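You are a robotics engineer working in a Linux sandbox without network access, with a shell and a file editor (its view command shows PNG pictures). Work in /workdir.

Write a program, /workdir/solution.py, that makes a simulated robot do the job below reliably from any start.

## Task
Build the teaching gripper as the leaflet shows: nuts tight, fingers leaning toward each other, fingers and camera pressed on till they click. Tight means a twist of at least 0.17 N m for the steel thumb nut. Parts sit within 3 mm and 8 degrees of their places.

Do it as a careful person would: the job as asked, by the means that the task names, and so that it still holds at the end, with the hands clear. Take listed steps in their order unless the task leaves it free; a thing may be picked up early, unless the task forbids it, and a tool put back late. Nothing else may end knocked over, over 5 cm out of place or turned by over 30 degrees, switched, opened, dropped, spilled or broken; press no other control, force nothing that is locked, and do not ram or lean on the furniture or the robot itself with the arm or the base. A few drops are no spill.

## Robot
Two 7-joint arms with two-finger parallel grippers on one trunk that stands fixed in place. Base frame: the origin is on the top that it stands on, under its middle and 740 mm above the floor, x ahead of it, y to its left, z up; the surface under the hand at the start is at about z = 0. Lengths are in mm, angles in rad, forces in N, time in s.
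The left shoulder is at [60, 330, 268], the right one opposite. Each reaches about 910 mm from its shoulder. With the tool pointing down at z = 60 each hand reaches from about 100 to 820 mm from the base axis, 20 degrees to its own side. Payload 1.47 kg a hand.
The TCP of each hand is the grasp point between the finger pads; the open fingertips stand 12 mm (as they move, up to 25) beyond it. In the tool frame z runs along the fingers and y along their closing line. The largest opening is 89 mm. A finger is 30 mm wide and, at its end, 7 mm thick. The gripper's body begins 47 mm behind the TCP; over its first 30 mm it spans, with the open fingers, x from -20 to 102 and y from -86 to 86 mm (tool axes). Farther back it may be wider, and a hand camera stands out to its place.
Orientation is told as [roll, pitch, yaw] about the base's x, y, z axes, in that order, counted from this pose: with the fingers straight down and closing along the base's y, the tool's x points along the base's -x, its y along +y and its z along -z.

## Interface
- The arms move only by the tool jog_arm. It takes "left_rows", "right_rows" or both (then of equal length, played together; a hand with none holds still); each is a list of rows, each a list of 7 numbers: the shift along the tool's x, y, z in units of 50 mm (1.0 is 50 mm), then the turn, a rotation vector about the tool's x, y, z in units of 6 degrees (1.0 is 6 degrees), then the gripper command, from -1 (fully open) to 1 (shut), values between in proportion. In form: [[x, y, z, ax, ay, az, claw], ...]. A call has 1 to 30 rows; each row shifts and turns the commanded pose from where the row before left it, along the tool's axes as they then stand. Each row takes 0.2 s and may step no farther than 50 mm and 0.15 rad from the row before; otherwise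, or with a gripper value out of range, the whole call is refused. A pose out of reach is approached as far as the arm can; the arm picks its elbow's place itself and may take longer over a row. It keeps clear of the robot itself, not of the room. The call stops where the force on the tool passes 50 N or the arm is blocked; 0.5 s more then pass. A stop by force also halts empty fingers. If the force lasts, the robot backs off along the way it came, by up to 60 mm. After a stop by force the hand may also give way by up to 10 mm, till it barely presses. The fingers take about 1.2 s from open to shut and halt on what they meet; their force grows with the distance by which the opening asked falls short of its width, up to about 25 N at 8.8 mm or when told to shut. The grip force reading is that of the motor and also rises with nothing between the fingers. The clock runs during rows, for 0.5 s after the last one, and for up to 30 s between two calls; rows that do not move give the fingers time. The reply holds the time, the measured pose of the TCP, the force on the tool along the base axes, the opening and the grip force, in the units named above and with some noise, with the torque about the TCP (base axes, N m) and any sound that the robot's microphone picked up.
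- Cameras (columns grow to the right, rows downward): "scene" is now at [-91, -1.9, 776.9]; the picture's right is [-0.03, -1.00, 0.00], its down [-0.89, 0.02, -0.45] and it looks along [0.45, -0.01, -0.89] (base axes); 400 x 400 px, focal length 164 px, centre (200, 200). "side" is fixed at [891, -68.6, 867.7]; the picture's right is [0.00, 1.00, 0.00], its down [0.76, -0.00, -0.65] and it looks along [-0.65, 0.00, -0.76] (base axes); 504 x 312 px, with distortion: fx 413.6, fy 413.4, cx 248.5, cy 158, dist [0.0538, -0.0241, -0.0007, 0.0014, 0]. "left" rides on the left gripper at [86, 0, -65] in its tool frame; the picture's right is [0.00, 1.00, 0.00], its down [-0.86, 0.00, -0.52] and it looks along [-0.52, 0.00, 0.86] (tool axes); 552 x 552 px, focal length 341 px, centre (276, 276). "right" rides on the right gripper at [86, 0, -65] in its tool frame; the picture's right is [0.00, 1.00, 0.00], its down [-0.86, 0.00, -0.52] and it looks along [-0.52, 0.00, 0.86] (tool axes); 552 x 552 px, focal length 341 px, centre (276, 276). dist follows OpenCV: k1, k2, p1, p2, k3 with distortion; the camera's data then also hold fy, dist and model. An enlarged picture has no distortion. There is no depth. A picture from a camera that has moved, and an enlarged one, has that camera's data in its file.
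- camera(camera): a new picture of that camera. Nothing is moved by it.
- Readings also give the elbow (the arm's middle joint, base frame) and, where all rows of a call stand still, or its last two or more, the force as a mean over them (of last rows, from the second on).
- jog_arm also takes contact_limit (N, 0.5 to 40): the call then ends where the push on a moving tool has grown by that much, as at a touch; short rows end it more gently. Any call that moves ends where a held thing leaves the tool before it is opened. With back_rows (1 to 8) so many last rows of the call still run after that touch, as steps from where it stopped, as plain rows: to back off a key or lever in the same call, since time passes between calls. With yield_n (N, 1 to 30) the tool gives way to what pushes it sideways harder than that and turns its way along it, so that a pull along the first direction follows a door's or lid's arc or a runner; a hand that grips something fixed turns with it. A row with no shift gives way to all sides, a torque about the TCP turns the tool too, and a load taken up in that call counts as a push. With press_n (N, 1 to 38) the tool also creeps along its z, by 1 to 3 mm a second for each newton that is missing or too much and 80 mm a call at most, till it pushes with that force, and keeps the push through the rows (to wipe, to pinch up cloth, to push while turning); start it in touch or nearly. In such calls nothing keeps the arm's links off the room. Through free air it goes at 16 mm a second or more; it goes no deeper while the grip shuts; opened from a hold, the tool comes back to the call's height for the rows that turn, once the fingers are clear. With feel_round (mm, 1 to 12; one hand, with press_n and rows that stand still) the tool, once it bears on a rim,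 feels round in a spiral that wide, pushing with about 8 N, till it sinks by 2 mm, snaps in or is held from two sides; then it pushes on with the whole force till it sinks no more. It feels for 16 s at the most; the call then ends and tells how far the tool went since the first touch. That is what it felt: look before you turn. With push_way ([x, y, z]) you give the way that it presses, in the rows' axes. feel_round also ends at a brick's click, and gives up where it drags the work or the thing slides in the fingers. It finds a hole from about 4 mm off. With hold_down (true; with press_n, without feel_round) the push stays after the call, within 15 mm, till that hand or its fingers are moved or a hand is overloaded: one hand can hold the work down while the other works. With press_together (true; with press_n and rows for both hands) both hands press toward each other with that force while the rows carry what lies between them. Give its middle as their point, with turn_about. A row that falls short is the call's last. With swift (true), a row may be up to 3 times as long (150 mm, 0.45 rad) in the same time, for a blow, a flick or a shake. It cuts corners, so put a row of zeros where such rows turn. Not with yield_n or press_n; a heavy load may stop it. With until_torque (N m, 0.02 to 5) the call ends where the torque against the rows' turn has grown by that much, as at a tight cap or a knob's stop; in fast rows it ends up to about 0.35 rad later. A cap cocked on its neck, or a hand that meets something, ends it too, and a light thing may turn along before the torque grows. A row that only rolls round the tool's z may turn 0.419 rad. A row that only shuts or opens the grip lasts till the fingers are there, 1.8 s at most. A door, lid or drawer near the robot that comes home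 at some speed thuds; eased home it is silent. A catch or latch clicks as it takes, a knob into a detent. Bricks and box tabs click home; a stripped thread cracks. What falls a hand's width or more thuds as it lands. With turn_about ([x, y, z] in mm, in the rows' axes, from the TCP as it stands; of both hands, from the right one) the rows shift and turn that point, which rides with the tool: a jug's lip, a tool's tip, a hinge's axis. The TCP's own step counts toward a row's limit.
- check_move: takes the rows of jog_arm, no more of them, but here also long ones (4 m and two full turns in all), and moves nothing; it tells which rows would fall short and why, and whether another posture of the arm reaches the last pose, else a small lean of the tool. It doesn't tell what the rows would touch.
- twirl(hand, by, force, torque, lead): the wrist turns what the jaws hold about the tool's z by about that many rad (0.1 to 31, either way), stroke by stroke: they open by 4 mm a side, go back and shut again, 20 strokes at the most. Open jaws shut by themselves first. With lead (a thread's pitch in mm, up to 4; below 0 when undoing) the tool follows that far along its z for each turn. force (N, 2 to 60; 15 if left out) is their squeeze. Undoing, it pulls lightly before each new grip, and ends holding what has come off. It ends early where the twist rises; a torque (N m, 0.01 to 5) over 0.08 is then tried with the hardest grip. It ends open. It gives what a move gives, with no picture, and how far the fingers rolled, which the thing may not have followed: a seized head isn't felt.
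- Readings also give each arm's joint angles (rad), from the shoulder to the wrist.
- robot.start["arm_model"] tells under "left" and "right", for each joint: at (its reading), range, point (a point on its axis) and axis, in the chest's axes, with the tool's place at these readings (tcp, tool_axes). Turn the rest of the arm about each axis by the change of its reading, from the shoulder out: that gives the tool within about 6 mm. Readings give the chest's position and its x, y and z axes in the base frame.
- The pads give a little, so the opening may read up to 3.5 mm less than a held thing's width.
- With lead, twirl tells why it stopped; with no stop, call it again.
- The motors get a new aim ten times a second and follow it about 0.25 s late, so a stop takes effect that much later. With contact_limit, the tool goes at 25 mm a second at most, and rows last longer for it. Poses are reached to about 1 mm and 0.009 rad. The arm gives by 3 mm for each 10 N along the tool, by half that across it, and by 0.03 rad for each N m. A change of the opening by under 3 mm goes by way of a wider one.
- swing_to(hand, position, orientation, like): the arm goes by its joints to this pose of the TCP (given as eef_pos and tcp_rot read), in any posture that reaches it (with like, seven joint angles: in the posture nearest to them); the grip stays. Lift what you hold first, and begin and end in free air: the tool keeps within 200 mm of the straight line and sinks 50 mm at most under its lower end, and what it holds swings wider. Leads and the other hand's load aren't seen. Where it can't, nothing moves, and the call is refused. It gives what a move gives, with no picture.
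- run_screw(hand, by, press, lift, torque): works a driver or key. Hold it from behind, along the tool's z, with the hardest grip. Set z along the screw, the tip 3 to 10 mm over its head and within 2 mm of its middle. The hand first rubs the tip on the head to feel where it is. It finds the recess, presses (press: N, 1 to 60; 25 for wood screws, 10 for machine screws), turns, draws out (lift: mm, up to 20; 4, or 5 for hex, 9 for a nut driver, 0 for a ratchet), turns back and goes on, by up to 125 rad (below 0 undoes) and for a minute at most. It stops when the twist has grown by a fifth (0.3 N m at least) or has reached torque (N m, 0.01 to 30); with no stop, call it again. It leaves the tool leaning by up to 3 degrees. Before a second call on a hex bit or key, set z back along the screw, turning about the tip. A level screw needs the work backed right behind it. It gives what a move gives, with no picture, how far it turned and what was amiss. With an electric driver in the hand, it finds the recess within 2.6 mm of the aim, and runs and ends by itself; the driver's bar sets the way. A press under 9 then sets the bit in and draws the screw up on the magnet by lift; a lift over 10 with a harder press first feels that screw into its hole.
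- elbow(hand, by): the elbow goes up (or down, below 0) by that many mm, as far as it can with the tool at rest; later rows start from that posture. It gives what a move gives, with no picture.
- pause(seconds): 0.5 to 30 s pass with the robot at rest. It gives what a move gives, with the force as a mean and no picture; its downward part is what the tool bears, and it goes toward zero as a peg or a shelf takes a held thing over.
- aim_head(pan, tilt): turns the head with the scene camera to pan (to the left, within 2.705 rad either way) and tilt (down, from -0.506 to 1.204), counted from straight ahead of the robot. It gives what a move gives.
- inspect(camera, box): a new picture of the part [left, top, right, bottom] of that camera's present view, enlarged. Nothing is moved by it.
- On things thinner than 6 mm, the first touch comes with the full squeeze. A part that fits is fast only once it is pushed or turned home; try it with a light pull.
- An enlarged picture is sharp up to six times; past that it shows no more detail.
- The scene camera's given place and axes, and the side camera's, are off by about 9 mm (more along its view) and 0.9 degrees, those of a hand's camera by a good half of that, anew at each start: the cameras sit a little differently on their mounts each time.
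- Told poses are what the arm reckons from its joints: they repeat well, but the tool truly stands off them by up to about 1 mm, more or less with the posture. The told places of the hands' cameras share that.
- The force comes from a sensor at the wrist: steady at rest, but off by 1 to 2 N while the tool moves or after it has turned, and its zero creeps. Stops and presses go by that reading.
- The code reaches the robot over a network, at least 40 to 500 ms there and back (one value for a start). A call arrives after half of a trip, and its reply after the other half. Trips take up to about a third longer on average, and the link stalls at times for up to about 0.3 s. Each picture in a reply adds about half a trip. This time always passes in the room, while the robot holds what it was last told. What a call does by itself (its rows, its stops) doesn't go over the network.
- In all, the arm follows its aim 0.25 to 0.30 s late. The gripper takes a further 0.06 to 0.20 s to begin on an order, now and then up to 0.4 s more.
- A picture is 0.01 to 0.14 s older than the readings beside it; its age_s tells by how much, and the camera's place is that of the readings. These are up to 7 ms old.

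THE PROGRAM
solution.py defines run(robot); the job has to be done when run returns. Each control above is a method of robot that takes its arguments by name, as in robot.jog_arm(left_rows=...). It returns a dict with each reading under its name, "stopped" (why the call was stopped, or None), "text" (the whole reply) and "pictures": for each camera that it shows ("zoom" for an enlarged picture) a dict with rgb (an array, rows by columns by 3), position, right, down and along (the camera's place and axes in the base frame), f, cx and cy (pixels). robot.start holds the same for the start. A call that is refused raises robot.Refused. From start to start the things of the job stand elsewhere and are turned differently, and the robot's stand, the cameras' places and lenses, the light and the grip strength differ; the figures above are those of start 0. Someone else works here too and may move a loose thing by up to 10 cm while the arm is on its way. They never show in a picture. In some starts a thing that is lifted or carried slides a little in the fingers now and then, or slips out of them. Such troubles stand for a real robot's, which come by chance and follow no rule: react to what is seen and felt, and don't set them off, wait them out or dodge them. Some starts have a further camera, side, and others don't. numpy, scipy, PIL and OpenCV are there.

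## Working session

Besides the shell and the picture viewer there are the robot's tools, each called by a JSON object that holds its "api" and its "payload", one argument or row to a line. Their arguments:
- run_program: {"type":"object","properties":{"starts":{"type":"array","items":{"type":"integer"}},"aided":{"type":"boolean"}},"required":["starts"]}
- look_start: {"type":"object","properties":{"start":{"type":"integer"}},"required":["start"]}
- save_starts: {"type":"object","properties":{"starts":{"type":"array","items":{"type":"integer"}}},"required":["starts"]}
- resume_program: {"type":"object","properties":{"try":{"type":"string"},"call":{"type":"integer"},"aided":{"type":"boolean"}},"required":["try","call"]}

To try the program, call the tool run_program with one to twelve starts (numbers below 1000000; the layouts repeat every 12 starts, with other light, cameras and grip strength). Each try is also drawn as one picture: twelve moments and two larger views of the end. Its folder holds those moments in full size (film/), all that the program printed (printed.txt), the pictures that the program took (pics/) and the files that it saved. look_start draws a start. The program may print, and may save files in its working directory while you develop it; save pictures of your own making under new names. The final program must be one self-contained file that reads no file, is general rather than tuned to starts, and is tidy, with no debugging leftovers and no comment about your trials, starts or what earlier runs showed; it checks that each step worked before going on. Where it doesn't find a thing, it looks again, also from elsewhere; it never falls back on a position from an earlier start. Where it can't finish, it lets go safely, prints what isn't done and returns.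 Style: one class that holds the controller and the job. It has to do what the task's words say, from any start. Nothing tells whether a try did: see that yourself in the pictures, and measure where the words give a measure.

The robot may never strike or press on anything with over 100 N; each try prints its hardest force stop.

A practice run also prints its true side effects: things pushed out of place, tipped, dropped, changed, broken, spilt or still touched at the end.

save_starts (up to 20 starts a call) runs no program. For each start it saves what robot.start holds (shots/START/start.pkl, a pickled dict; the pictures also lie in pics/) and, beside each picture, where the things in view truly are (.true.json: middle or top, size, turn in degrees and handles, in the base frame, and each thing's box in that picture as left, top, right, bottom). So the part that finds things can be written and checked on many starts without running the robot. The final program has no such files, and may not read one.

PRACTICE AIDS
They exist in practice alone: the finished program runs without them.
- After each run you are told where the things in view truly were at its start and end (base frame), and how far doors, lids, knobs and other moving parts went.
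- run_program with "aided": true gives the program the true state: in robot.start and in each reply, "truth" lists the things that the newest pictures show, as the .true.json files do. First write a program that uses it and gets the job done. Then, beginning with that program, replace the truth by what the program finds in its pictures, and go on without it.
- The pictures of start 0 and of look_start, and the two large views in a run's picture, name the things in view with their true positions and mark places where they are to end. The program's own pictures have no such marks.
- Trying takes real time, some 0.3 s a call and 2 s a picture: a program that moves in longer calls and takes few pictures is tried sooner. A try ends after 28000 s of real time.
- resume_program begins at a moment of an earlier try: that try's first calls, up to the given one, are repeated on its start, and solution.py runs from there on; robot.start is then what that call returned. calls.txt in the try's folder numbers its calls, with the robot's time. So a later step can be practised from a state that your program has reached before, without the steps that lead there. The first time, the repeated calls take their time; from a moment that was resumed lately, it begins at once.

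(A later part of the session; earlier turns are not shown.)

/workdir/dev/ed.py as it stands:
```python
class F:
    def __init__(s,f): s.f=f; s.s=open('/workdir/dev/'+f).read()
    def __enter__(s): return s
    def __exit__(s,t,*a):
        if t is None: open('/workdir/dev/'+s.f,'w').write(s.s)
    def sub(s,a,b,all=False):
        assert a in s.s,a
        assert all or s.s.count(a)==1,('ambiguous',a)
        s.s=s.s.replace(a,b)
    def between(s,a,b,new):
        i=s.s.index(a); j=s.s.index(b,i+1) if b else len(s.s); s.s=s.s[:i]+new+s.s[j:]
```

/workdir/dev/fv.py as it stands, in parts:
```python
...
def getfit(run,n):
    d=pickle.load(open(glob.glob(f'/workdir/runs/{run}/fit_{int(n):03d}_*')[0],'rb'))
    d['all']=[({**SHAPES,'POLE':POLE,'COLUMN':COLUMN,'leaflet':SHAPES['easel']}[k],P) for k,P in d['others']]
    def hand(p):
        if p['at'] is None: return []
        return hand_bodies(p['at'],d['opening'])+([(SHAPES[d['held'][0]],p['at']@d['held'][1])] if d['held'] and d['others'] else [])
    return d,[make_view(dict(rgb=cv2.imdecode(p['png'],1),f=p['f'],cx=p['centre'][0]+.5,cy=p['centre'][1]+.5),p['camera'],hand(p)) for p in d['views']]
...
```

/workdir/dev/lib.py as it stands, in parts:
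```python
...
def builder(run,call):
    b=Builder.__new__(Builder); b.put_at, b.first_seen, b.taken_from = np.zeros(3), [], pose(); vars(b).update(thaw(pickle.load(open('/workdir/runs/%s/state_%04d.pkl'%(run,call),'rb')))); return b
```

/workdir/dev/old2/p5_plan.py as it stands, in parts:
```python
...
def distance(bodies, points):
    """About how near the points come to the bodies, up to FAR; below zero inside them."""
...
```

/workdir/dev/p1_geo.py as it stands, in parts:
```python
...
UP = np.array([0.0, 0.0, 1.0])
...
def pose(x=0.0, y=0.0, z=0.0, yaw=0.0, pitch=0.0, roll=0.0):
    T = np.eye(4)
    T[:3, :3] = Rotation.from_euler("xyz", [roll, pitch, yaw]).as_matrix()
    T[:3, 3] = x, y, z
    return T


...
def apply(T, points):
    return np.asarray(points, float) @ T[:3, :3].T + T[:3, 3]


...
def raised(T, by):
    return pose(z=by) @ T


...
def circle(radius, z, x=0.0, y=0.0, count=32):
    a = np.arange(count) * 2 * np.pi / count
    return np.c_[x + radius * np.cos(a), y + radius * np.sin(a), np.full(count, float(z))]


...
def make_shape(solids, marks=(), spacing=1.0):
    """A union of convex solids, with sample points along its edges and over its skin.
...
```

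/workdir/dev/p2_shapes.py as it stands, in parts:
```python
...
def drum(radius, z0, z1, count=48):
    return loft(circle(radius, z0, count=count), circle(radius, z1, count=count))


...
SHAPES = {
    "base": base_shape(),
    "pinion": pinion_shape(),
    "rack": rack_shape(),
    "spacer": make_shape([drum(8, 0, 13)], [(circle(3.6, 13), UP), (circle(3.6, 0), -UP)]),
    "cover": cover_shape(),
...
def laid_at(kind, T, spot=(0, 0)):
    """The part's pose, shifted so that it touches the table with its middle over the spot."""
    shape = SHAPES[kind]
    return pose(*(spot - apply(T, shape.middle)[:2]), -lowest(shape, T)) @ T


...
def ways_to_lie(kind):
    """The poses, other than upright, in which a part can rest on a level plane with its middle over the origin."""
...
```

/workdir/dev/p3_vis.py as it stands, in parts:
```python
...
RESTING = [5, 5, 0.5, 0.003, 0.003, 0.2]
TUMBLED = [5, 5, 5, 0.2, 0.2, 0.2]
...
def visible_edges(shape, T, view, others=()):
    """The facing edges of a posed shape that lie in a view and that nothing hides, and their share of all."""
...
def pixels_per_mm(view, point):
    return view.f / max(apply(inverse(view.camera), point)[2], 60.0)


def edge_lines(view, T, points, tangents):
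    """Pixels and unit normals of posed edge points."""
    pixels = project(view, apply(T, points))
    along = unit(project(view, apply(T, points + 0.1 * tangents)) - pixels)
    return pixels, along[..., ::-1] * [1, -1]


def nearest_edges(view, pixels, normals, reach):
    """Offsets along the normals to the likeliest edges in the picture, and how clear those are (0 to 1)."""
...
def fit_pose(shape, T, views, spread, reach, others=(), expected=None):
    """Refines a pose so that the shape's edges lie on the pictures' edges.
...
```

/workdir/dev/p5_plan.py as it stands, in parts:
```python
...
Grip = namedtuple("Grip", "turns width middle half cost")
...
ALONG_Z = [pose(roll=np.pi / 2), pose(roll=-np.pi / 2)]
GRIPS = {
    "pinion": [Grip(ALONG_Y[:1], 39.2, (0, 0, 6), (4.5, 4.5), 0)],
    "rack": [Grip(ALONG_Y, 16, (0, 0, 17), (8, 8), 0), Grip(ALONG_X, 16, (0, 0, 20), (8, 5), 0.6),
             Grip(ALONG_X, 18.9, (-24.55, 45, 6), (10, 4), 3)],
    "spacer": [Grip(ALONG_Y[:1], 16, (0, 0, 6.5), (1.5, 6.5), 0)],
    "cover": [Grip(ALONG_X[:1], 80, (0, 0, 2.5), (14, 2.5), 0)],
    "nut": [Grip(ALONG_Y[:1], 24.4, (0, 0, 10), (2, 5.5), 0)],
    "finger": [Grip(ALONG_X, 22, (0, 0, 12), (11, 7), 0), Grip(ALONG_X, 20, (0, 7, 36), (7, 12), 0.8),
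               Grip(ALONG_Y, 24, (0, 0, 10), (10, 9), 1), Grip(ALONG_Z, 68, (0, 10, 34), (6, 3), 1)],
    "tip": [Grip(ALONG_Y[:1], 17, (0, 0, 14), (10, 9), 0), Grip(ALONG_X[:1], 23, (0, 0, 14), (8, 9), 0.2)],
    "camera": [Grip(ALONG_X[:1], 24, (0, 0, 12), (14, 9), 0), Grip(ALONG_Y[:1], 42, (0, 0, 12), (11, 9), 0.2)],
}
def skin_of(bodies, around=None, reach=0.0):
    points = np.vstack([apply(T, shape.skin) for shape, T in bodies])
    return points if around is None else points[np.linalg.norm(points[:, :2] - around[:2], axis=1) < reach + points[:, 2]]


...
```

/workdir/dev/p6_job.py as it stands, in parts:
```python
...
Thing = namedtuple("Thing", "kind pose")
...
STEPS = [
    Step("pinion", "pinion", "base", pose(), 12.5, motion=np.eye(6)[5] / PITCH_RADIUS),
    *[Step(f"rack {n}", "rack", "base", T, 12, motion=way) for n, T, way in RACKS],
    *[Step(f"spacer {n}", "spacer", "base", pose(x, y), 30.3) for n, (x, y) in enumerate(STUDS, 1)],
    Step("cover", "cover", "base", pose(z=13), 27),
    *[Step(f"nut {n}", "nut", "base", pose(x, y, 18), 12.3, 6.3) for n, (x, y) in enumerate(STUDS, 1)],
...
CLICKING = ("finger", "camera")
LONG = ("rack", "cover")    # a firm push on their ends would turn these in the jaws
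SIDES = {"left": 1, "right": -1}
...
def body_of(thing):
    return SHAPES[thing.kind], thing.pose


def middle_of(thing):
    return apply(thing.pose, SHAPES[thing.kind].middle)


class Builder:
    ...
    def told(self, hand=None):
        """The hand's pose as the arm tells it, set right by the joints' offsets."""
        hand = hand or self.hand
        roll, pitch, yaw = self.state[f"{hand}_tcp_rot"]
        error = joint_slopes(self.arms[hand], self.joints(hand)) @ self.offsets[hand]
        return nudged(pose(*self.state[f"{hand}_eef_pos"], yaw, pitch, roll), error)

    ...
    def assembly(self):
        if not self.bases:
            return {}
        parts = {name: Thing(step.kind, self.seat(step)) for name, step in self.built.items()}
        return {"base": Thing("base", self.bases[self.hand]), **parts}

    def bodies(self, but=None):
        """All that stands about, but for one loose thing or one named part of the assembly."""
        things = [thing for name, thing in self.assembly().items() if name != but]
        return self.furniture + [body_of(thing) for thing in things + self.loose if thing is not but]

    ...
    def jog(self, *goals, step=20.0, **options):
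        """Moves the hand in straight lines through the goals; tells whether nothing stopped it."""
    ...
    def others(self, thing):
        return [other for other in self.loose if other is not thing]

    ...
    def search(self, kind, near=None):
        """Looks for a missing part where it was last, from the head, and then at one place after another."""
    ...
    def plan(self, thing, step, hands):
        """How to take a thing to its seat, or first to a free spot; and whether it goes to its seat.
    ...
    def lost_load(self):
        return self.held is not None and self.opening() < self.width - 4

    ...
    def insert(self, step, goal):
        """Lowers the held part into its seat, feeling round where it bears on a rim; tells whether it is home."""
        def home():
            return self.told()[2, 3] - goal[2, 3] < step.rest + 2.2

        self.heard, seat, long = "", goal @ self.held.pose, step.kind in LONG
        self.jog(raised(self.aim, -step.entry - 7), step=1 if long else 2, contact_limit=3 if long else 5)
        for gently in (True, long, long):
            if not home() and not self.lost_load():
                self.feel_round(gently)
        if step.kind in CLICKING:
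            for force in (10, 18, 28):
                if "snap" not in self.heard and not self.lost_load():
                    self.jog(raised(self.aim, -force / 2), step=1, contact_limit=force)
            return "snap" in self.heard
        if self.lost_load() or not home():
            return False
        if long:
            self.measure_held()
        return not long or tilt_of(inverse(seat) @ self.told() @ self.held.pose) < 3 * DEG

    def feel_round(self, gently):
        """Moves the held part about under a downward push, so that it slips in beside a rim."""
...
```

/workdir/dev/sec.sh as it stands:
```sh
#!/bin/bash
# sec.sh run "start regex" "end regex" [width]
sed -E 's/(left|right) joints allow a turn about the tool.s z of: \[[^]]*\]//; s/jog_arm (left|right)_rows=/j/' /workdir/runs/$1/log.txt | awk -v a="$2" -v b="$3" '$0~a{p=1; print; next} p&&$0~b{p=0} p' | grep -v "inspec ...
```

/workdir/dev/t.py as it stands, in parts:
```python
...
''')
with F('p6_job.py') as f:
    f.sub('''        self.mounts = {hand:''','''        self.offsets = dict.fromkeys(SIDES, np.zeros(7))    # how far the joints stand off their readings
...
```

```bash
cd /workdir/dev; sed -n 1,94p p2_shapes.py; grep -n "^def " p1_geo.py p3_vis.py | cut -c1-150
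```

```text
# The parts' frames are those of the built gripper: z up from the part's foot, y along the plate,
# x toward the camera's tab.

TOOTH_ANGLE = 2 * np.pi / 14
PITCH_RADIUS = 17.5
STUDS = [(27, -93), (-27, -93), (27, 93), (-27, 93)]
PLATE_HEIGHT = 45.0
THREAD_LEAD = 1.0


def tenon(half_x, half_y, z0, z1, x=0.0, y=0.0):
    return loft(rectangle(half_x, half_y, z0, x, y), rectangle(half_x, half_y, z1 - 1.5, x, y),
                rectangle(half_x - 1, half_y - 1, z1, x, y))


def tooth(root, crest, root_width, crest_width, height):
    levels = ((0, 0.45), (1.5, 1), (height - 1.5, 1), (height, 0.45))
    return loft([[x, side * width * share, z] for z, share in levels for side in (1, -1)
                 for x, width in ((root, root_width), (crest, crest_width))])


def drum(radius, z0, z1, count=48):
    return loft(circle(radius, z0, count=count), circle(radius, z1, count=count))


def base_shape():
    rails = [box(-39.3, -34.7, -78.9, 51.8, 0, 7, 0.5), box(-34.7, -21.3, 45.8, 51.8, 0, 7, 0.5),
             box(-14.35, -8.7, 24.4, 73.8, 0, 7, 0.5), box(-14.35, 34.7, 73.8, 78.9, 0, 7, 0.5)]
    studs = [loft(circle(3, 0, x, y, 20), circle(3, 28.7, x, y, 20), circle(2, 30.3, x, y, 20)) for x, y in STUDS]
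    axle = loft(circle(4, 0, count=20), circle(4, 11, count=20), circle(3, 12.5, count=20))
    return make_shape([box(-40, 40, -106, 106, -14.8, 0, 1.5), box(37, 85, -16, 16, -11.8, 0, 0.8),
                       tenon(4, 6, 0, 8, x=72.1), axle, drum(32, -35.5, -14.8), drum(54.2, -PLATE_HEIGHT, -35.5, 96)]
                      + rails + [moved(rail, pose(yaw=np.pi)) for rail in rails] + studs, spacing=1.5)


def pinion_shape():
    teeth = [moved(tooth(14, 19.9, 2.4, 0.83, 12), pose(yaw=i * TOOTH_ANGLE)) for i in range(14)]
    return make_shape([drum(14.4, 0, 12, 56)] + teeth, [(circle(4.6, 12), UP), (circle(4.6, 0), -UP)])


def rack_shape():
    teeth = [moved(tooth(-20.7, -15.1, 2.8, 0.75, 11.7), pose(y=50 + (i - 4.5) * TOOTH_ANGLE * PITCH_RADIUS))
             for i in range(9)]
    return make_shape([box(-34, -20.7, -8, 80, 0, 11.7, 0.4), box(-20.7, 8, -8, 8, 0, 11.7, 0.4),
                       box(-8, 8, -8, 8, 11, 25, 0.4), tenon(6, 6, 25, 40)] + teeth)


def cover_shape():
    holes = [(circle(4, z, x, y), side) for x, y in STUDS for z, side in ((5, UP), (0, -UP))]
    slots = [(rectangle(10, 25, z, 0, y), side) for y in (50, -50) for z, side in ((5, UP), (0, -UP))]
    return make_shape([box(-40, 40, -106, 106, 0, 5)], holes + slots, spacing=1.5)


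def leaflet_shape():
    sheet = pose(z=4, pitch=0.5)
    frames = [(apply(sheet, [[-0.5, 201, z], [-0.5, -201, z], [-0.5, -201, z + 87], [-0.5, 201, z + 87]]),
               -sheet[:3, 0]) for z in (8, 183)]
    return make_shape([moved(box(0, 2, -210, 210, 0, 297), sheet)], frames, spacing=4)


SHAPES = {
    "base": base_shape(),
    "pinion": pinion_shape(),
    "rack": rack_shape(),
    "spacer": make_shape([drum(8, 0, 13)], [(circle(3.6, 13), UP), (circle(3.6, 0), -UP)]),
    "cover": cover_shape(),
    "nut": make_shape([drum(9, 0, 4.9), drum(12.3, 4.9, 16)], [(circle(3.5, 16), UP), (circle(3.5, 0), -UP)]),
    "finger": make_shape([box(-11, 11, -12, 12, 0, 19.8, 0.6), tenon(7, 4, 50, 68, y=13),
                          loft(rectangle(10, 11, 19.8), rectangle(10, 7, 50, y=13))]),
    "tip": make_shape([box(-11.5, 11.5, -8.5, 8.5, 0, 24, 0.8)], [(rectangle(7.8, 4.8, 0), -UP)]),
    "camera": make_shape([box(-12, 12, -21, 21, 0, 22, 0.8), drum(7.6, 22, 30.1, 32)],
                         [(circle(6, 30.1), UP), (rectangle(4.8, 6.8, 0), -UP)]),
    "stand": make_shape([box(-40, 40, y - 6, y + 6, -16, 0) for y in (80, -80)] + [box(-6, 6, -74, 74, -16, -8)],
                        spacing=2),
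    "leaflet": leaflet_shape(),
    "easel": make_shape([loft(rectangle(85, 211, 0, x=83), rectangle(4, 211, 266, x=146))], spacing=4),
}


# symmetry: the turn about z that leaves the part as it is; turn_step: how finely its turn is searched;
# score, close_score: the share of its edges that must show in any view and in a close one;
# colour: ranges of log brightness, redness and blueness.
Part = namedtuple("Part", "symmetry turn_step score close_score colour")
PARTS = {
    "pinion": Part(TOOTH_ANGLE, 7 * DEG, 0.45, 0.52, [(-0.9, 0.5), (-0.2, 0.2), (-0.7, 0.1)]),
    "rack": Part(2 * np.pi, 4 * DEG, 0.5, 0.56, [(-0.7, 0.5), (-0.3, 0.0), (0.08, 0.5)]),
    "spacer": Part(0.0, 1.0, 0.62, 0.68, [(-1.2, 0.1), (-0.45, 0.0), (0.32, 0.9)]),
    "cover": Part(np.pi, 2 * DEG, 0.66, 0.72, [(-0.8, 0.2), (0.12, 0.6), (-1.2, 0.1)]),
    "nut": Part(0.0, 1.0, 0.6, 0.5, [(-0.8, 0.7), (-0.35, 0.05), (0.0, 0.55)]),
    "finger": Part(2 * np.pi, 10 * DEG, 0.6, 0.62, [(-0.9, 0.1), (-0.3, 0.02), (0.12, 0.55)]),
    "tip": Part(np.pi, 12 * DEG, 0.68, 0.72, [(-2.6, -0.35), (-0.25, 0.1), (-0.05, 0.45)]),
    "camera": Part(np.pi, 9 * DEG, 0.65, 0.66, [(-2.6, -0.3), (-0.25, 0.1), (-0.05, 0.45)]),
}

p1_geo.py:17:def pose(x=0.0, y=0.0, z=0.0, yaw=0.0, pitch=0.0, roll=0.0):
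p1_geo.py:24:def inverse(T):
p1_geo.py:31:def apply(T, points):
p1_geo.py:35:def nudged(T, step):
p1_geo.py:43:def difference(A, B):
p1_geo.py:48:def raised(T, by):
p1_geo.py:52:def yaw_of(T):
p1_geo.py:56:def tilt_of(T):
p1_geo.py:60:def wrapped(angle, period=2 * np.pi):
p1_geo.py:64:def unit(v):
p1_geo.py:74:def box(x0, x1, y0, y1, z0, z1, radius=0.0):
p1_geo.py:79:def loft(*outlines):
p1_geo.py:83:def rectangle(half_x, half_y, z, x=0.0, y=0.0):
p1_geo.py:87:def circle(radius, z, x=0.0, y=0.0, count=32):
p1_geo.py:92:def moved(solid, T):
p1_geo.py:96:def thinned(points, spacing):
p1_geo.py:100:def face_points(solid, sides, spacing):
p1_geo.py:110:def make_shape(solids, marks=(), spacing=1.0):
p1_geo.py:147:def radius_of(shape):
p1_geo.py:151:def lowest(shape, T):
p1_geo.py:155:def distance(bodies, points, far=30.0):
p1_geo.py:168:def sinks_into(body, others):
p3_vis.py:15:def make_view(picture, camera, hand=()):
p3_vis.py:24:def project(view, points):
p3_vis.py:29:def on_level(view, pixels, z):
p3_vis.py:36:def sample(image, pixels):
p3_vis.py:42:def hidden(points, eye, bodies, margin):
p3_vis.py:59:def facing_edges(shape, eye):
p3_vis.py:74:def visible_edges(shape, T, view, others=()):
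p3_vis.py:85:def pixels_per_mm(view, point):
p3_vis.py:89:def edge_lines(view, T, points, tangents):
p3_vis.py:96:def nearest_edges(view, pixels, normals, reach):
p3_vis.py:113:def fit_pose(shape, T, views, spread, reach, others=(), expected=None):
p3_vis.py:157:def edge_maps(view, mask=None):
p3_vis.py:171:def template(kind, direction):
p3_vis.py:180:def match(kind, view, maps, poses, reach):
p3_vis.py:203:def best_fit(kind, view, poses, reach, spread):
p3_vis.py:211:def shrunk(view, zoom):
p3_vis.py:217:def held_fit(kind, expected, pivot, view):
p3_vis.py:233:def sighting(carrier, slopes, view, fit, floor):
p3_vis.py:242:def fit_mount(sightings, mount, mount_spread, base, base_spread):
p3_vis.py:256:def covered(view, bodies, margin):
p3_vis.py:267:def has_colour(kind, rgb, table):
p3_vis.py:274:def colour_fits(kind, T, view, table, others):
p3_vis.py:283:def share_hidden(body, eye, others):
p3_vis.py:288:def in_line(first, second, eye):
p3_vis.py:294:def evidence(fit):
p3_vis.py:298:def find_parts(view, stances, known):
p3_vis.py:336:def convincing(kind, fit):
p3_vis.py:340:def unexplained(view, bodies, mask):
p3_vis.py:355:def tumbles(kind):
p3_vis.py:363:def find_tumbled(kind, views, furniture, things, around):
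p3_vis.py:400:def any_way_up(kind, T, views, bodies):
```

```bash
cd /workdir/dev; cat > dr.py <<'E'
import ast,glob,sys,numpy as np,re
N={'brass pinion':'pinion','spacer':'spacer','toothed rack':'rack','gripper finger':'finger','slotted cover':'cover','rubber tip':'tip','steel thumb nut':'nut','wrist camera':'camera'}
for d in sorted(glob.glob('/workdir/runs/'+sys.argv[1])):
    try: T={int(l.split(' ',1)[0]):l.split(' ',1)[1] for l in open(d+'/truth.txt')}
    except: continue
    kind=None
    for l in open(d+'/log.txt'):
        m=re.search(r'>do_step (\w+)',l)
        if m: kind=m[1]
        m=re.search(r'#(\d+) .* t\d+ (\[[^]]*\]).*held thing left',l)
        if m:
            n=int(m[1]); p=np.array(ast.literal_eval(m[2]))
            after=ast.literal_eval(T[min(k for k in T if k>=n+6)]) if max(T)>=n+6 else []
            before=ast.literal_eval(T[max(k for k in T if k<=n-4)])
            new=[x for x in after if N.get(x[0])==kind and not any(y[0]==x[0] and np.linalg.norm(np.subtract(x[1],y[1]))<2 for y in before)]
            print(d[-11:],n,kind,p.round(),[(x[1],x[3],round(np.linalg.norm(x[1][:2]-p[:2]))) for x in new])
E
python dr.py '0[12]*' | cut -c1-140; grep -n "STEEP" p3_vis.py
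```

```text
011_start15 231 nut [ 266. -258.   88.] [([260.0, -260.0, 8.0], 0, 6)]
011_start15 247 nut [ 214. -286.   80.] [([189.0, -293.0, 8.0], 0, 26)]
011_start15 419 finger [376.  84. 126.] [([296.0, 185.0, 11.0], 92, 129)]
012_start21 163 rack [201. 217.  88.] [([177.0, 251.0, 20.0], 0, 41)]
014_start24 653 rack [359. 353.  97.] [([378.0, 384.0, 20.0], 0, 37)]
016_start34 1524 finger [421. 136.  90.] [([392.0, 142.0, 11.0], 92, 30)]
016_start37 305 spacer [ 238. -104.  119.] [([137.0, -165.0, 7.0], 0, 119)]
016_start37 556 nut [ 300. -152.  130.] [([287.0, -222.0, 8.0], 0, 72)]
016_start37 688 nut [ 302. -326.  120.] [([220.0, -306.0, 12.0], 53, 85)]
016_start39 688 nut [303. -93. 144.] []
017_start40 60 pinion [222. 103.  78.] []
017_start40 316 nut [ 222. -282.   83.] [([206.0, -265.0, 12.0], 90, 24)]
017_start40 352 nut [ 201. -252.   92.] [([210.0, -292.0, 8.0], 0, 41)]
017_start40 385 nut [ 308. -194.  145.] [([250.0, -262.0, 8.0], 0, 90)]
017_start41 96 rack [265. 241.  98.] [([256.0, 278.0, 9.0], 136, 39)]
017_start42 90 rack [345. 190. 142.] [([328.0, 296.0, 20.0], 0, 107)]
017_start42 288 cover [ 412. -296.  148.] [([411.0, -331.0, 19.0], 0, 36)]
017_start46 128 rack [280. 299.  76.] [([241.0, 327.0, 20.0], 0, 48)]
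017_start46 238 rack [309. 218. 142.] [([249.0, 350.0, 20.0], 0, 145)]
017_start48 314 nut [ 225. -381.   83.] [([234.0, -373.0, 12.0], 90, 12)]
017_start48 387 nut [370.  15. 138.] [([397.0, -180.0, 8.0], 0, 197)]
017_start50 348 nut [ 335. -239.  130.] [([301.0, -354.0, 8.0], 0, 120)]
020_start65 87 pinion [237. 194.  53.] []
020_start65 510 finger [382.  84. 132.] [([405.0, 108.0, 34.0], 0, 33)]
020_start65 570 tip [238. -11. 208.] [([119.0, 187.0, 12.0], 90, 231)]
020_start68 93 pinion [294.  59. 135.] [([304.0, 91.0, 6.0], 0, 33)]
020_start68 411 nut [341. -67. 143.] [([419.0, -95.0, 12.0], 90, 83)]
020_start68 509 nut [ 356. -205.  145.] [([355.0, -221.0, 8.0], 180, 16)]
020_start71 511 nut [ 325. -162.  162.] [([281.0, -253.0, 8.0], 0, 101)]
020_start73 336 nut [ 311. -112.  132.] [([318.0, -230.0, 8.0], 0, 118)]
020_start74 167 spacer [ 271. -133.   82.] [([273.0, -92.0, 7.0], 90, 41)]
020_start75 140 rack [375. 210. 133.] [([380.0, 306.0, 20.0], 0, 96)]
9:STEEP = 0.6
262:    mask |= unit(view.camera[:3, 3] - ground)[:, 2] < STEEP
```

```bash
cd /workdir/dev; python - <<'E'
from ed import F
with F('p5_plan.py') as f:
    f.sub('''(4.5, 4.5), 0)],''','''(4.5, 4.5), 0), Grip(ALONG_Z[:1], 12, (0, 0, 6), (10, 10), 0.5)],''')
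    f.sub('''(1.5, 6.5), 0)],''','''(1.5, 6.5), 0), Grip(ALONG_Z[:1], 13, (0, 0, 6.5), (6, 6), 0.5)],''')
    f.sub('''(2, 5.5), 0)],''','''(2, 5.5), 0), Grip(ALONG_Z, 16, (0, 0, 8), (7, 7), 0.5)],''')
    f.sub('''(8, 9), 0.2)],''','''(8, 9), 0.2),
            Grip(ALONG_Z, 24, (0, 0, 12), (11, 8), 0.5)],''')
    f.sub('''(11, 9), 0.2)],''','''(11, 9), 0.2),
               Grip(ALONG_Z, 30.1, (0, 0, 15), (5, 5), 1)],''')
E
cat > t_drop.py <<'E'
from lib import *
import time,re
def cases(seed,count):
    rng=np.random.default_rng(seed)
    S=[]
    for d in sorted(glob.glob('/workdir/runs/017*'))+['/workdir/runs/019_start46']:
        if d.endswith('017_start46'): continue
        seen=set()
        for f in sorted(glob.glob(d+'/state_*.pkl')):
            c=int(f[-8:-4]); b=builder(d.split('/')[-1],c)
            n=len(b.built)
            if n<len(STEPS) and n not in seen: seen.add(n); S.append((d.split('/')[-1],c,n))
    for it in range(count):
        run,c,n=S[rng.integers(len(S))]; b=builder(run,c); step=STEPS[n]
        for a in b.arms.values(): a.barred.clear()
        things=sorted((t for t in b.loose if t.kind==step.kind),key=b.urgency,reverse=True)
        if not things: continue
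        th=things[0]; b.loose=b.others(th); bodies=b.bodies()
        if th.kind=='cover': b.furniture.append((SHAPES['stand'],th.pose)); bodies=b.bodies()
        pts=skin_of(bodies); ways=ways_to_lie(th.kind)
        for _ in range(60):
            a=rng.uniform(0,2*np.pi); r=rng.exponential(50)
            st=pose() if rng.random()<.35 or not ways else ways[min(int(rng.exponential(2.5)),len(ways)-1)]
            T=laid_at(th.kind,pose(yaw=rng.uniform(0,6.28))@st,middle_of(th)[:2]+r*np.array([np.cos(a),np.sin(a)]))
            if distance([(SHAPES[th.kind],T)],pts)>0.3 and distance(bodies,apply(T,SHAPES[th.kind].skin))>0.3: break
        else: continue
        new=Thing(th.kind,T); b.loose.append(new)
        yield it,run,c,b,step,new,distance([body_of(new)],pts,200)
if __name__=='__main__':
  for it,run,c,b,step,new,room in cases(int(sys.argv[1]),int(sys.argv[2])):
    m=middle_of(new); col=np.hypot(m[0]-60,abs(m[1])-330)
    if room>32 and col>130: continue
    t=time.time(); plan,direct=b.plan(new,step,SIDES)
    near=min([(distance([body_of(new)],skin_of([x]),200),k) for k,x in [(t.kind,body_of(t)) for t in b.others(new)+[b.assembly()['base']]]+[('fix%d'%i,x) for i,x in enumerate(b.furniture)]])
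    print(it,run,c,step.name,m.round(),'up %.1f col %.0f near %.0f %s'%(new.pose[2,2],col,*near),'NOPLAN' if plan is None else '%s %s %.1f w%.0f'%(direct,plan.hand,plan.cost,plan.grasp.width),'%.0fs'%(time.time()-t),flush=True)
E
nohup python t_drop.py 1 400 > drop1.txt 2>&1 &
nohup python t_drop.py 2 400 > drop2.txt 2>&1 &
cd /workdir/dev; for r in 66 67 75; do ./sec.sh 020_start$r ">insert spacer" "<insert" 175 | grep "^#" | sed -E 's/M\[[^]]*\]//; s/push_way=\[[^]]*\]//' | head -12; done
```

```text
#181 j20 contact_limit=5 t436 [357.7, -93.0, 85.2] [ -0.1  -0.6 120. ] F[-0.3, 0.0, 0.7]  op 16.1 gf 28.0   STOP:row 13 : touch
#182 j30 press_n=3  t443 [357.6, -93.0, 72.0] [  0.2  -0.3 120. ] F[0.1, -1.0, 2.2]  op 16.1 gf 27.9 
#212 j20 contact_limit=5 t518 [302.8, -100.6, 101.2] [  0.    0.2 -89.9] F[-0.3, -0.4, -0.1]  op 14.8 gf 27.7   STOP:row 4 : touch
#213 j30 press_n=3  t525 [302.1, -101.3, 79.8] [  0.1   0.1 -89.9] F[0.6, 0.2, 0.1]  op 14.8 gf 28.1 
#214 j5 press_n=10 feel_round=3  t532 [303.1, -101.6, 71.8] [ -0.6   0.4 -89.9] F[-0.76, -1.16, 7.32]  op 14.8 gf 27.9 the right 
#244 j20 contact_limit=5 t609 [357.6, 99.9, 101.4] [ 0.4  0.4 89.8] F[0.5, 0.4, 0.5]  op 15.6 gf 28.0   STOP:row 5 : touch
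#245 j30 press_n=3  t616 [356.8, 100.5, 79.7] [ 0.5  0.  90.1] F[0.4, 0.8, 0.1]  op 15.6 gf 28.1 
#246 j5 press_n=10 feel_round=3  t623 [357.2, 101.7, 71.1] [-0.1  1.1 89.1] F[-1.17, 1.08, 7.26]  op 14.8 gf 28.0 the left tool we
#272 j20 contact_limit=5 t681 [306.6, 89.4, 101.6] [  0.   -0.1 134.7] F[-0.2, -0.1, 0.2]  op 15.6 gf 27.8   STOP:row 4 : touch
#273 j30 press_n=3  t687 [306.0, 89.9, 84.5] [  0.3  -0.1 135.2] F[-3.7, 1.2, 3.5]  op 15.6 gf 28.4 
#274 j5 press_n=10 feel_round=3  t691 [305.6, 90.9, 70.9] [  0.    0.9 134.6] F[-1.6, 0.46, 5.72]  op 15.6 gf 27.8 the left tool wen
#173 j20 contact_limit=5 t449 [357.2, -93.6, 72.3] [  0.1  -0.6 119.9] F[-0.1, 0.3, 0.6]  op 16.0 gf 27.7   STOP:row 20 : touch
#204 j20 contact_limit=5 t528 [303.5, -100.5, 100.8] [ -0.1  -0.2 -90.2] F[-0.2, -0.7, 0.7]  op 15.6 gf 27.4   STOP:row 4 : touch
#205 j30 press_n=3  t534 [302.8, -100.9, 87.4] [ -0.1   0.  -90. ] F[0.7, -0.2, 0.7]  op 15.6 gf 27.7 
#206 j5 press_n=10 feel_round=3  t537 [302.5, -101.5, 71.3] [ -0.3   0.  -90.1] F[-0.96, -1.74, 5.35]  op 15.6 gf 27.7 the right to
#232 j20 contact_limit=5 t604 [357.2, 100.8, 84.6] [-0.3  0.1 89.9] F[0.1, 1.0, 1.3]  op 16.0 gf 27.6   STOP:row 14 : touch
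#233 j30 press_n=3  t610 [356.7, 100.8, 79.4] [-0.4 -0.2 90.1] F[1.2, 2.7, 1.2]  op 16.0 gf 27.9 
#234 j5 press_n=10 feel_round=3  t628 [357.6, 101.4, 71.0] [-0.3  1.4 88.2] F[-0.19, 1.14, 7.52]  op 16.0 gf 27.3 the right tool we
#265 j20 contact_limit=5 t711 [304.0, 91.8, 103.3] [  0.2   0.1 119.9] F[-0.1, 0.0, 0.7]  op 14.8 gf 27.7   STOP:row 4 : touch
#266 j30 press_n=3  t717 [302.9, 91.9, 86.6] [  0.1  -0.1 119.7] F[-2.9, 1.7, 3.4]  op 14.8 gf 27.4 
#267 j5 press_n=10 feel_round=3  t721 [302.7, 92.3, 73.3] [ -0.1   0.4 119.8] F[-1.61, 1.71, 6.5]  op 14.8 gf 28.4 the left tool went
#211 j20 contact_limit=5 t552 [357.3, -93.2, 72.5] [  0.   -0.5 150. ] F[-0.3, -0.1, 0.5]  op 15.8 gf 28.0   STOP:row 19 : touch
#236 j20 contact_limit=5 t611 [302.8, -100.6, 101.7] [ -0.2   0.2 -90.2] F[0.1, -0.1, 0.1]  op 15.8 gf 28.0   STOP:row 4 : touch
#237 j30 press_n=3  t618 [302.2, -100.8, 81.5] [  0.1   0.  -90.3] F[1.3, -0.7, 0.7]  op 15.8 gf 28.0 
#238 j5 press_n=10 feel_round=3  t625 [303.5, -101.9, 72.0] [ -0.5   0.4 -90.2] F[-0.7, -1.68, 7.7]  op 15.5 gf 27.9 the right tool 
#268 j20 contact_limit=5 t709 [357.5, 100.6, 103.7] [ 0.   0.1 89.8] F[-0.5, 0.5, 0.5]  op 15.2 gf 28.6   STOP:row 5 : touch
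#269 j30 press_n=3  t716 [356.5, 100.7, 87.2] [ 0.  -0.3 90.1] F[-0.7, 1.5, 3.0]  op 15.2 gf 27.4 
#270 j5 press_n=10 feel_round=3  t719 [357.2, 101.7, 73.9] [ 0.   0.3 89.9] F[-1.72, 2.09, 6.48]  op 15.2 gf 27.4 the left tool 
#297 j20 contact_limit=5 t786 [303.1, 93.9, 101.9] [  0.3  -0.2 -59.9] F[-0.4, -0.7, 0.6]  op 15.5 gf 27.8   STOP:row 5 : touch
#298 j30 press_n=3  t793 [302.9, 93.5, 85.6] [  0.2  -0.3 -59.9] F[-0.1, -1.1, 2.6]  op 15.5 gf 27.6 
#299 j5 press_n=10 feel_round=3  t798 [303.3, 92.2, 72.4] [  0.2   0.4 -60.2] F[-1.74, -2.54, 6.92]  op 15.5 gf 27.9 the right too
```

```bash
cd /workdir/dev; sed -n 1,24p p3_vis.py; sed -n 85,156p p3_vis.py; sed -n 217,232p p3_vis.py; cat fv.py
```

```text
# ---------------------------------------------------------------- seeing

View = namedtuple("View", "rgb slopes camera f centre hand")
Fit = namedtuple("Fit", "pose score seen count information")

WORK_AREA = np.array([[20.0, -620.0], [700.0, 620.0]])
RESTING = [5, 5, 0.5, 0.003, 0.003, 0.2]
TUMBLED = [5, 5, 5, 0.2, 0.2, 0.2]
STEEP = 0.6
NEUTRAL = 90
BORDER = 300
COLOUR_AXES = np.float32([[0.33, 0.34, 0.33], [0.7, 0.0, -0.7], [-0.5, 1.0, -0.5]])


def make_view(picture, camera, hand=()):
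    """A picture with its colour gradients, the pose of the camera and the bodies of the hand that carries it."""
    rgb = np.asarray(picture["rgb"], np.uint8)
    smooth = cv2.GaussianBlur(rgb.astype(np.float32), (0, 0), 0.8) @ COLOUR_AXES.T
    gain = 160 / (cv2.blur(cv2.blur(smooth[..., 0], (51, 51)), (51, 51))[..., None] + 30)
    slopes = [cv2.Scharr(smooth, cv2.CV_32F, i, 1 - i) / 32 * gain for i in (1, 0)]
    return View(rgb, slopes, camera, picture["f"], np.array([picture["cx"], picture["cy"]]) - 0.5, hand)


def project(view, points):
def pixels_per_mm(view, point):
    return view.f / max(apply(inverse(view.camera), point)[2], 60.0)


def edge_lines(view, T, points, tangents):
    """Pixels and unit normals of posed edge points."""
    pixels = project(view, apply(T, points))
    along = unit(project(view, apply(T, points + 0.1 * tangents)) - pixels)
    return pixels, along[..., ::-1] * [1, -1]


def nearest_edges(view, pixels, normals, reach):
    """Offsets along the normals to the likeliest edges in the picture, and how clear those are (0 to 1)."""
    steps = np.linspace(-1, 1, 41) * (2 * reach + 2)
    grid = pixels[:, None] + normals[:, None] * steps[None, :, None]
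    gx, gy = (sample(slope, grid) for slope in view.slopes)
    nx, ny = normals[:, 0, None, None], normals[:, 1, None, None]
    across = np.linalg.norm(gx * nx + gy * ny, axis=2)
    strength = np.maximum(across - np.linalg.norm(gx * ny - gy * nx, axis=2), 0)
    left, middle, right = across[:, :-2], across[:, 1:-1], across[:, 2:]
    merit = np.sqrt(strength[:, 1:-1]) * ((middle > left) & (middle >= right))
    best = (merit * np.exp(-0.5 * (steps[1:-1] / reach) ** 2)).argmax(1)
    at = np.arange(len(pixels)), best
    bend = np.maximum(2 * middle[at] - left[at] - right[at], 1e-6)
    offsets = steps[best + 1] + np.clip((right[at] - left[at]) / bend, -1, 1) * (steps[1] - steps[0]) / 2
    return offsets, merit[at] ** 4 / (merit[at] ** 4 + 2.5 ** 2)


def fit_pose(shape, T, views, spread, reach, others=(), expected=None):
    """Refines a pose so that the shape's edges lie on the pictures' edges.

    spread is how far each of the six pose values may be off the expected pose;
    reach is how far (mm) an edge is sought at first.
    """
    expected = T if expected is None else expected
    prior = np.diag(1 / np.asarray(spread, float) ** 2)
    scales = [pixels_per_mm(view, apply(T, shape.middle)) for view in views]
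    finest = [max(1.0, 0.2 * scale) for scale in scales]
    rounds = 4 + int(max(0.0, np.log(reach * scales[0] / finest[0]) / np.log(1.35)))
    for turn in range(rounds):
        if turn % 3 == 0:
            edges = [visible_edges(shape, T, view, others) for view in views]
        slopes, offsets, weights, widths, rims = [], [], [], [], []
        for view, scale, fine, (points, tangents, rim, _) in zip(views, scales, finest, edges):
            if len(points) < 8:
                continue
            width = max(fine, reach * scale / 1.35 ** turn)
            pixels, normals = edge_lines(view, T, points, tangents)
            offset, clear = nearest_edges(view, pixels, normals, width)
            world = apply(T, points)
            local = apply(inverse(view.camera), world)
            slope = np.c_[normals, -(normals * local[:, :2]).sum(1) / local[:, 2]] * view.f / local[:, 2:]
            slope = slope @ view.camera[:3, :3].T
            slopes.append(np.c_[slope, np.cross(world - T[:3, 3], slope)])
            offsets.append(offset)
            weights.append(clear)
            widths.append(np.full(len(points), width))
            rims.append(np.where(rim, 1.0, 0.4))
        if not slopes:
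            return Fit(T, 0.0, 0.0, 0.0, np.zeros((6, 6)))
        J, offset, clear, width, worth = map(np.concatenate, (slopes, offsets, weights, widths, rims))
        step = np.zeros(6)
        for _ in range(4):
            agree = 1 / (1 + ((offset - J @ step) / width) ** 2) ** 2
            weight = clear * worth * agree / width ** 2 * min(1.0, 150 / len(J))
            information = J.T @ (J * weight[:, None])
            step = np.linalg.solve(information + prior, J.T @ (weight * offset) - prior @ difference(T, expected))
        T = nudged(T, step)
    close = np.exp(-0.5 * ((offset - J @ step) / (1.2 * width)) ** 2)
    return Fit(T, np.average(clear * close, weights=worth), np.mean([e[3] for e in edges]), worth.sum(), information)


def held_fit(kind, expected, pivot, view):
    """The fit of a held part that may have slid down along z, or turned about y at the pivot."""
    shape = SHAPES[kind]
    steady = fit_pose(shape, expected, [view], [0.4, 0.3, 1, 0.005, 0.02, 0.01], 1.5)
    if steady.score > PARTS[kind].close_score + 0.15:
        return steady
    slips = list(itertools.product(np.arange(-6, 16, 1.5), np.arange(-70, 71, 3.5) * DEG))
    poses = [pose(*(pivot - fall * UP), pitch=turn) @ pose(*-pivot) @ expected for fall, turn in slips]
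    small = shrunk(view, min(1.0, 1.5 / pixels_per_mm(view, expected[:3, 3])))
    scores, _ = match(kind, small, edge_maps(small), poses, 0)
    fits = [fit_pose(shape, poses[i], [view], [0.4 + 4 * abs(slips[i][1]), 0.3, 3, 0.01, 0.04, 0.01], 1.5)
            for i in np.argsort(-scores)[:16]]
    slid = max(fits, key=evidence)
    return slid if slid.score > steady.score + 0.08 else steady


"""fv.py run n1 n2 ... : overlay of logged fits (RAW=1: no overlay, G=gamma)"""
from lib import *
def getfit(run,n):
    d=pickle.load(open(glob.glob(f'/workdir/runs/{run}/fit_{int(n):03d}_*')[0],'rb'))
    d['all']=[({**SHAPES,'POLE':POLE,'COLUMN':COLUMN,'leaflet':SHAPES['easel']}[k],P) for k,P in d['others']]
    def hand(p):
        if p['at'] is None: return []
        return hand_bodies(p['at'],d['opening'])+([(SHAPES[d['held'][0]],p['at']@d['held'][1])] if d['held'] and d['others'] else [])
    return d,[make_view(dict(rgb=cv2.imdecode(p['png'],1),f=p['f'],cx=p['centre'][0]+.5,cy=p['centre'][1]+.5),p['camera'],hand(p)) for p in d['views']]
def gam(v): return v._replace(rgb=np.uint8(255*(v.rgb/255)**float(os.environ.get('G',1))))
if __name__=='__main__':
    ims=[]; run=None
    for a in sys.argv[1:]:
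        if '_' in a: run=a; continue
        d,vs=getfit(run,a)
        for v in vs[:int(os.environ.get('V',9))]:
            im=draw(gam(v),[] if 'RAW' in os.environ else [(SHAPES[d['kind']],d['fit'])],d['all'])
            cv2.putText(im,f'{run.split("start")[1]}:{a} {d["kind"]}',(5,25),0,.9,(255,255,0),2); ims.append(im)
    sheet(ims,'/workdir/pics/a.png',min(int(os.environ.get('C',4)),len(ims)),int(os.environ.get('S',340)))
```

```bash
cd /workdir/dev; cat > t_sp.py <<'E'
from fv import *
def resid(shape,T,vs,others):
    out=[]
    for v in vs:
        p,t,rim,_=visible_edges(shape,T,v,others); px,n=edge_lines(v,T,p,t); o,c=nearest_edges(v,px,n,max(1,.2*pixels_per_mm(v,T[:3,3])))
        s=pixels_per_mm(v,T[:3,3]); out+=list(np.minimum(np.abs(o/s),.3)[c>.6])
    return np.sqrt(np.mean(np.square(out)))
def sp(r,h,ri=3.6): return make_shape([drum(r,0,h)],[(circle(ri,h),UP),(circle(ri,0),-UP)])
for n in (52,):
  d,vs=getfit('020_start74',n)
  for r,h in [(8,13),(7.9,13),(7.8,13),(7.7,13),(8,12.8),(7.9,12.8),(7.8,12.8),(7.9,12.6),(7.8,12.6),(7.9,13.2)]:
    s=sp(r,h); f=fit_pose(s,d['fit'],vs,TUMBLED,1,d['all']); print(r,h,round(f.score,3),round(resid(s,f.pose,vs,d['all']),3),apply(f.pose,s.middle).round(2))
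E
python t_sp.py; ls ../runs/020_start66/fit*spacer* | tr '\n' ' ' | sed 's#../runs/020_start66/fit_##g'; S=500 C=3 python fv.py 020_start66 43 48 53
```

```text
8 13 0.836 0.14 [272.99 -91.51   7.42]
7.9 13 0.853 0.122 [272.87 -91.49   7.29]
7.8 13 0.864 0.113 [272.81 -91.48   7.26]
7.7 13 0.84 0.119 [272.72 -91.48   7.28]
8 12.8 0.864 0.131 [272.98 -91.48   7.37]
7.9 12.8 0.856 0.126 [272.86 -91.47   7.24]
7.8 12.8 0.85 0.124 [272.79 -91.47   7.25]
7.9 12.6 0.802 0.168 [272.86 -91.47   7.31]
7.8 12.6 0.768 0.17 [272.79 -91.45   7.35]
7.9 13.2 0.803 0.15 [272.9  -91.48   7.45]
035_pick_spacer.pkl 036_pick_spacer.pkl 038_held_fit_spacer.pkl 039_sight_spacer.pkl 040_pick_spacer.pkl 041_pick_spacer.pkl 043_held_fit_spacer.pkl 044_sight_spacer.pkl 045_pick_spacer.pkl 046_pick_spacer.pkl 048_held_fit_spacer.pkl 049_sight_spacer.pkl 050_pick_spacer.pkl 051_pick_spacer.pkl 053_held_fit_spacer.pkl 054_sight_spacer.pkl 
```

View /workdir/pics/a.png

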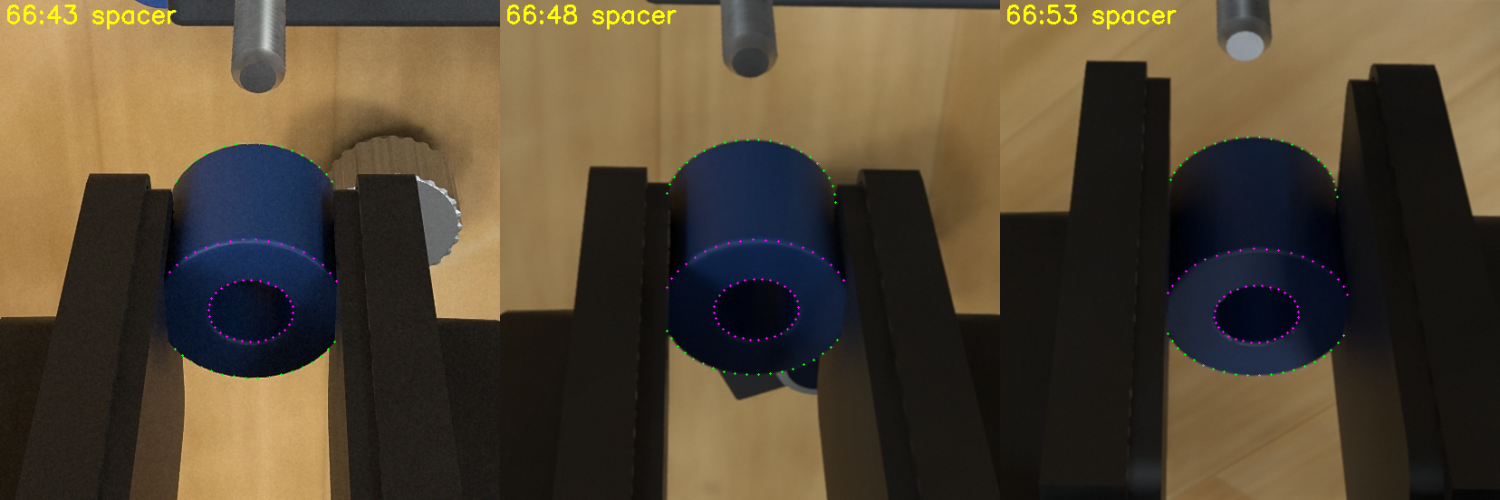

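```bash
cd /workdir/dev; cat > t_sp2.py <<'E'
from fv import *
def sp(r,e,ri=3.6): return make_shape([drum(r,e,13-e)],[(circle(ri,13-e),UP),(circle(ri,e),-UP)])
M={'8':sp(8,0),'7.9/.1':sp(7.9,.1),'7.9/.1/3.7':sp(7.9,.1,3.7),'7.85/0':sp(7.85,0),'7.8/0':sp(7.8,0),'7.85/.1':sp(7.85,.1)}
for pat in ('held_fit','pick'):
    R={k:[] for k in M}
    for f in sorted(glob.glob(f'/workdir/runs/020*/fit_*_{pat}_spacer.pkl'))[::2 if pat=='pick' else 1][:40]:
        d,vs=getfit(f.split('/')[3],f.split('/')[4][4:7])
        T0=d['start'] if 'start' in d else d['T']
        for k,s in M.items():
            fit=fit_pose(s,T0,vs,[0.4,0.3,1,0.005,0.02,0.01] if pat=='held_fit' else RESTING,1.5,d['all'])
            R[k].append([*(fit.pose-d['fit'])[:3,3],fit.pose[2,3] if pat=='pick' else (fit.pose-T0)[2,3],fit.score])
    for k in M: print(pat,k,np.mean(R[k],0),np.std(R[k],0)[3].round(2))
E
sed -n 120,126p wrap.py | cut -c1-250; python t_sp2.py
```

```text
        _log("FIT%d" % _N["fit"], who, _name(shape), _fmt(fit), "moved", d[:3], d[3:] / DEG)
        v = views[0]
        with open("fit_%03d_%s_%s.pkl" % (_N["fit"], who, _name(shape)), "wb") as f:
            _pk.dump(dict(kind=_name(shape), T=T, fit=fit.pose, views=list(map(_pack, views)),
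                          hand=b.told(), opening=b.opening(), mount=b.mounts[b.hand], held=tuple(b.held) if b.held else None,
                          others=[(_name(s), P) for s, P in others if _name(s) != "other"]), f)
def run(robot):
held_fit 8 [ 0.     0.     0.    -0.042  0.917] 0.26
held_fit 7.9/.1 [-0.63   0.007  0.582  0.54   0.922] 0.28
held_fit 7.9/.1/3.7 [-0.625  0.008  0.56   0.517  0.912] 0.27
held_fit 7.85/0 [-0.469  0.005  0.438  0.395  0.915] 0.29
held_fit 7.8/0 [-0.613  0.008  0.575  0.533  0.906] 0.31
held_fit 7.85/.1 [-0.779  0.008  0.72   0.678  0.913] 0.3
pick 8 [ 0.009  0.009 -0.001 -0.987  0.939] 0.14
pick 7.9/.1 [0.463 0.175 1.002 0.016 0.944] 0.15
pick 7.9/.1/3.7 [ 0.456  0.175  0.977 -0.008  0.928] 0.15
pick 7.85/0 [0.473 0.154 1.05  0.064 0.927] 0.23
pick 7.8/0 [0.614 0.204 1.354 0.368 0.903] 0.25
pick 7.85/.1 [0.637 0.229 1.368 0.382 0.934] 0.17
```

```bash
cd /workdir/dev; python - <<'E'
import re,glob,numpy as np,collections
R=collections.defaultdict(list)
for f in glob.glob('/workdir/runs/0[12][09]*/log.txt'):
    if '/010' in f: continue
    for l in open(f):
        m=re.search(r'FIT\d+ (pick|held_fit|sight) (\w+) Fit\(\[([^]]*)\] sc (\S+).*moved \[([^]]*)\]',l)
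        if m and float(m[4])>.5:
            v=np.array(m[3].split(),float); mv=np.array(m[5].split(),float)
            R[m[1],m[2]].append([v[2] if m[1]=='pick' else mv[2],mv[0],float(m[4])])
for k in sorted(R): print(k,len(R[k]),np.median(R[k],0).round(2),np.percentile(np.array(R[k])[:,0],[10,90]).round(2))
E
cat drop1.txt drop2.txt | wc -l; tail -qn1 drop1.txt drop2.txt | cut -d' ' -f1; grep -h NOPLAN drop1.txt drop2.txt
```

```text
('held_fit', 'camera') 22 [ 0.24 -0.04  0.84] [-0.21  0.45]
('held_fit', 'cover') 46 [0.02 0.02 0.88] [-0.05  0.18]
('held_fit', 'finger') 44 [0.1  0.   0.88] [-0.19  0.49]
('held_fit', 'nut') 93 [0.11 0.17 0.75] [-0.19  0.79]
('held_fit', 'pinion') 24 [ 0.17 -0.08  0.88] [-0.12  0.36]
('held_fit', 'rack') 90 [ 0.08 -0.02  0.79] [-0.12  0.28]
('held_fit', 'spacer') 95 [-0.05  0.48  0.92] [-0.49  0.3 ]
('held_fit', 'tip') 46 [ 0.44 -0.08  0.94] [-0.61  0.78]
('pick', 'camera') 44 [-0.2   0.02  0.91] [-0.5  0. ]
('pick', 'cover') 46 [15.75 -0.08  0.94] [15.55 15.9 ]
('pick', 'finger') 90 [0.25 0.07 0.82] [0.   0.51]
('pick', 'nut') 196 [-0.1  -0.11  0.7 ] [-0.65  0.25]
('pick', 'pinion') 54 [-0.2   0.08  0.78] [-0.3  0.1]
('pick', 'rack') 100 [0.3  0.08 0.72] [0.  0.4]
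('pick', 'spacer') 192 [-0.8  -0.18  0.93] [-1.1 -0.3]
('pick', 'tip') 94 [-0.2  -0.06  0.96] [-0.47  0.2 ]
('sight', 'camera') 22 [ 0.05 -0.22  0.83] [-0.21  0.3 ]
('sight', 'cover') 23 [0.1  0.16 0.94] [-0.05  0.39]
('sight', 'finger') 89 [0.72 0.2  0.84] [0.54 0.89]
('sight', 'nut') 182 [0.22 0.16 0.71] [-0.15  0.5 ]
('sight', 'pinion') 48 [0.04 0.01 0.79] [-0.11  0.21]
('sight', 'rack') 114 [0.7  0.01 0.82] [0.35 1.2 ]
('sight', 'spacer') 95 [-0.15  0.02  0.91] [-0.35  0.11]
('sight', 'tip') 88 [0.01 0.26 0.98] [-0.21  0.23]
6
6
7
```

```bash
cd /workdir/dev; python - <<'E'
from ed import F
with F('p2_shapes.py') as f:
    f.sub('make_shape([drum(8, 0, 13)], [(circle(3.6, 13), UP), (circle(3.6, 0), -UP)])','make_shape([drum(7.9, 0.1, 12.9)], [(circle(3.6, 12.9), UP), (circle(3.6, 0.1), -UP)])')
with F('p6_job.py') as f:
    f.between('''        def home():''','''        if step.kind in CLICKING:
            for force''','''        def gap():
            return self.told()[2, 3] - goal[2, 3] - step.rest

        self.heard, seat, long = "", goal @ self.held.pose, step.kind in LONG
        for attempt in range(5):
            if attempt and gap() > 2.2 and not self.lost_load():
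                self.feel_round(gently=long or attempt < 3)
            if gap() > 2.2 and not self.lost_load():
                self.jog(raised(self.aim, -gap() - 4), step=1 if long else 2, contact_limit=3 if long else 5)
''')
    f.sub('self.lost_load() or not home():','self.lost_load() or gap() > 2.2:')
E
sed -n '/def insert/,/def feel_round/p' p6_job.py; sleep 400; cat drop1.txt drop2.txt | wc -l; tail -qn1 drop1.txt drop2.txt | cut -d' ' -f1; grep -h NOPLAN drop1.txt drop2.txt
```

```text
    def insert(self, step, goal):
        """Lowers the held part into its seat, feeling round where it bears on a rim; tells whether it is home."""
        def gap():
            return self.told()[2, 3] - goal[2, 3] - step.rest

        self.heard, seat, long = "", goal @ self.held.pose, step.kind in LONG
        for attempt in range(5):
            if attempt and gap() > 2.2 and not self.lost_load():
                self.feel_round(gently=long or attempt < 3)
            if gap() > 2.2 and not self.lost_load():
                self.jog(raised(self.aim, -gap() - 4), step=1 if long else 2, contact_limit=3 if long else 5)
        if step.kind in CLICKING:
            for force in (10, 18, 28):
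                if "snap" not in self.heard and not self.lost_load():
                    self.jog(raised(self.aim, -force / 2), step=1, contact_limit=force)
            return "snap" in self.heard
        if self.lost_load() or gap() > 2.2:
            return False
        if long:
            self.measure_held()
        return not long or tilt_of(inverse(seat) @ self.told() @ self.held.pose) < 3 * DEG

    def feel_round(self, gently):
52
37
64
23 017_start42 240 spacer 4 [335.  94.   6.] up 1.0 col 363 near 17 base NOPLAN 40s
38 017_start40 571 finger 1 [404.  79.  13.] up 0.2 col 426 near 16 base NOPLAN 18s
```

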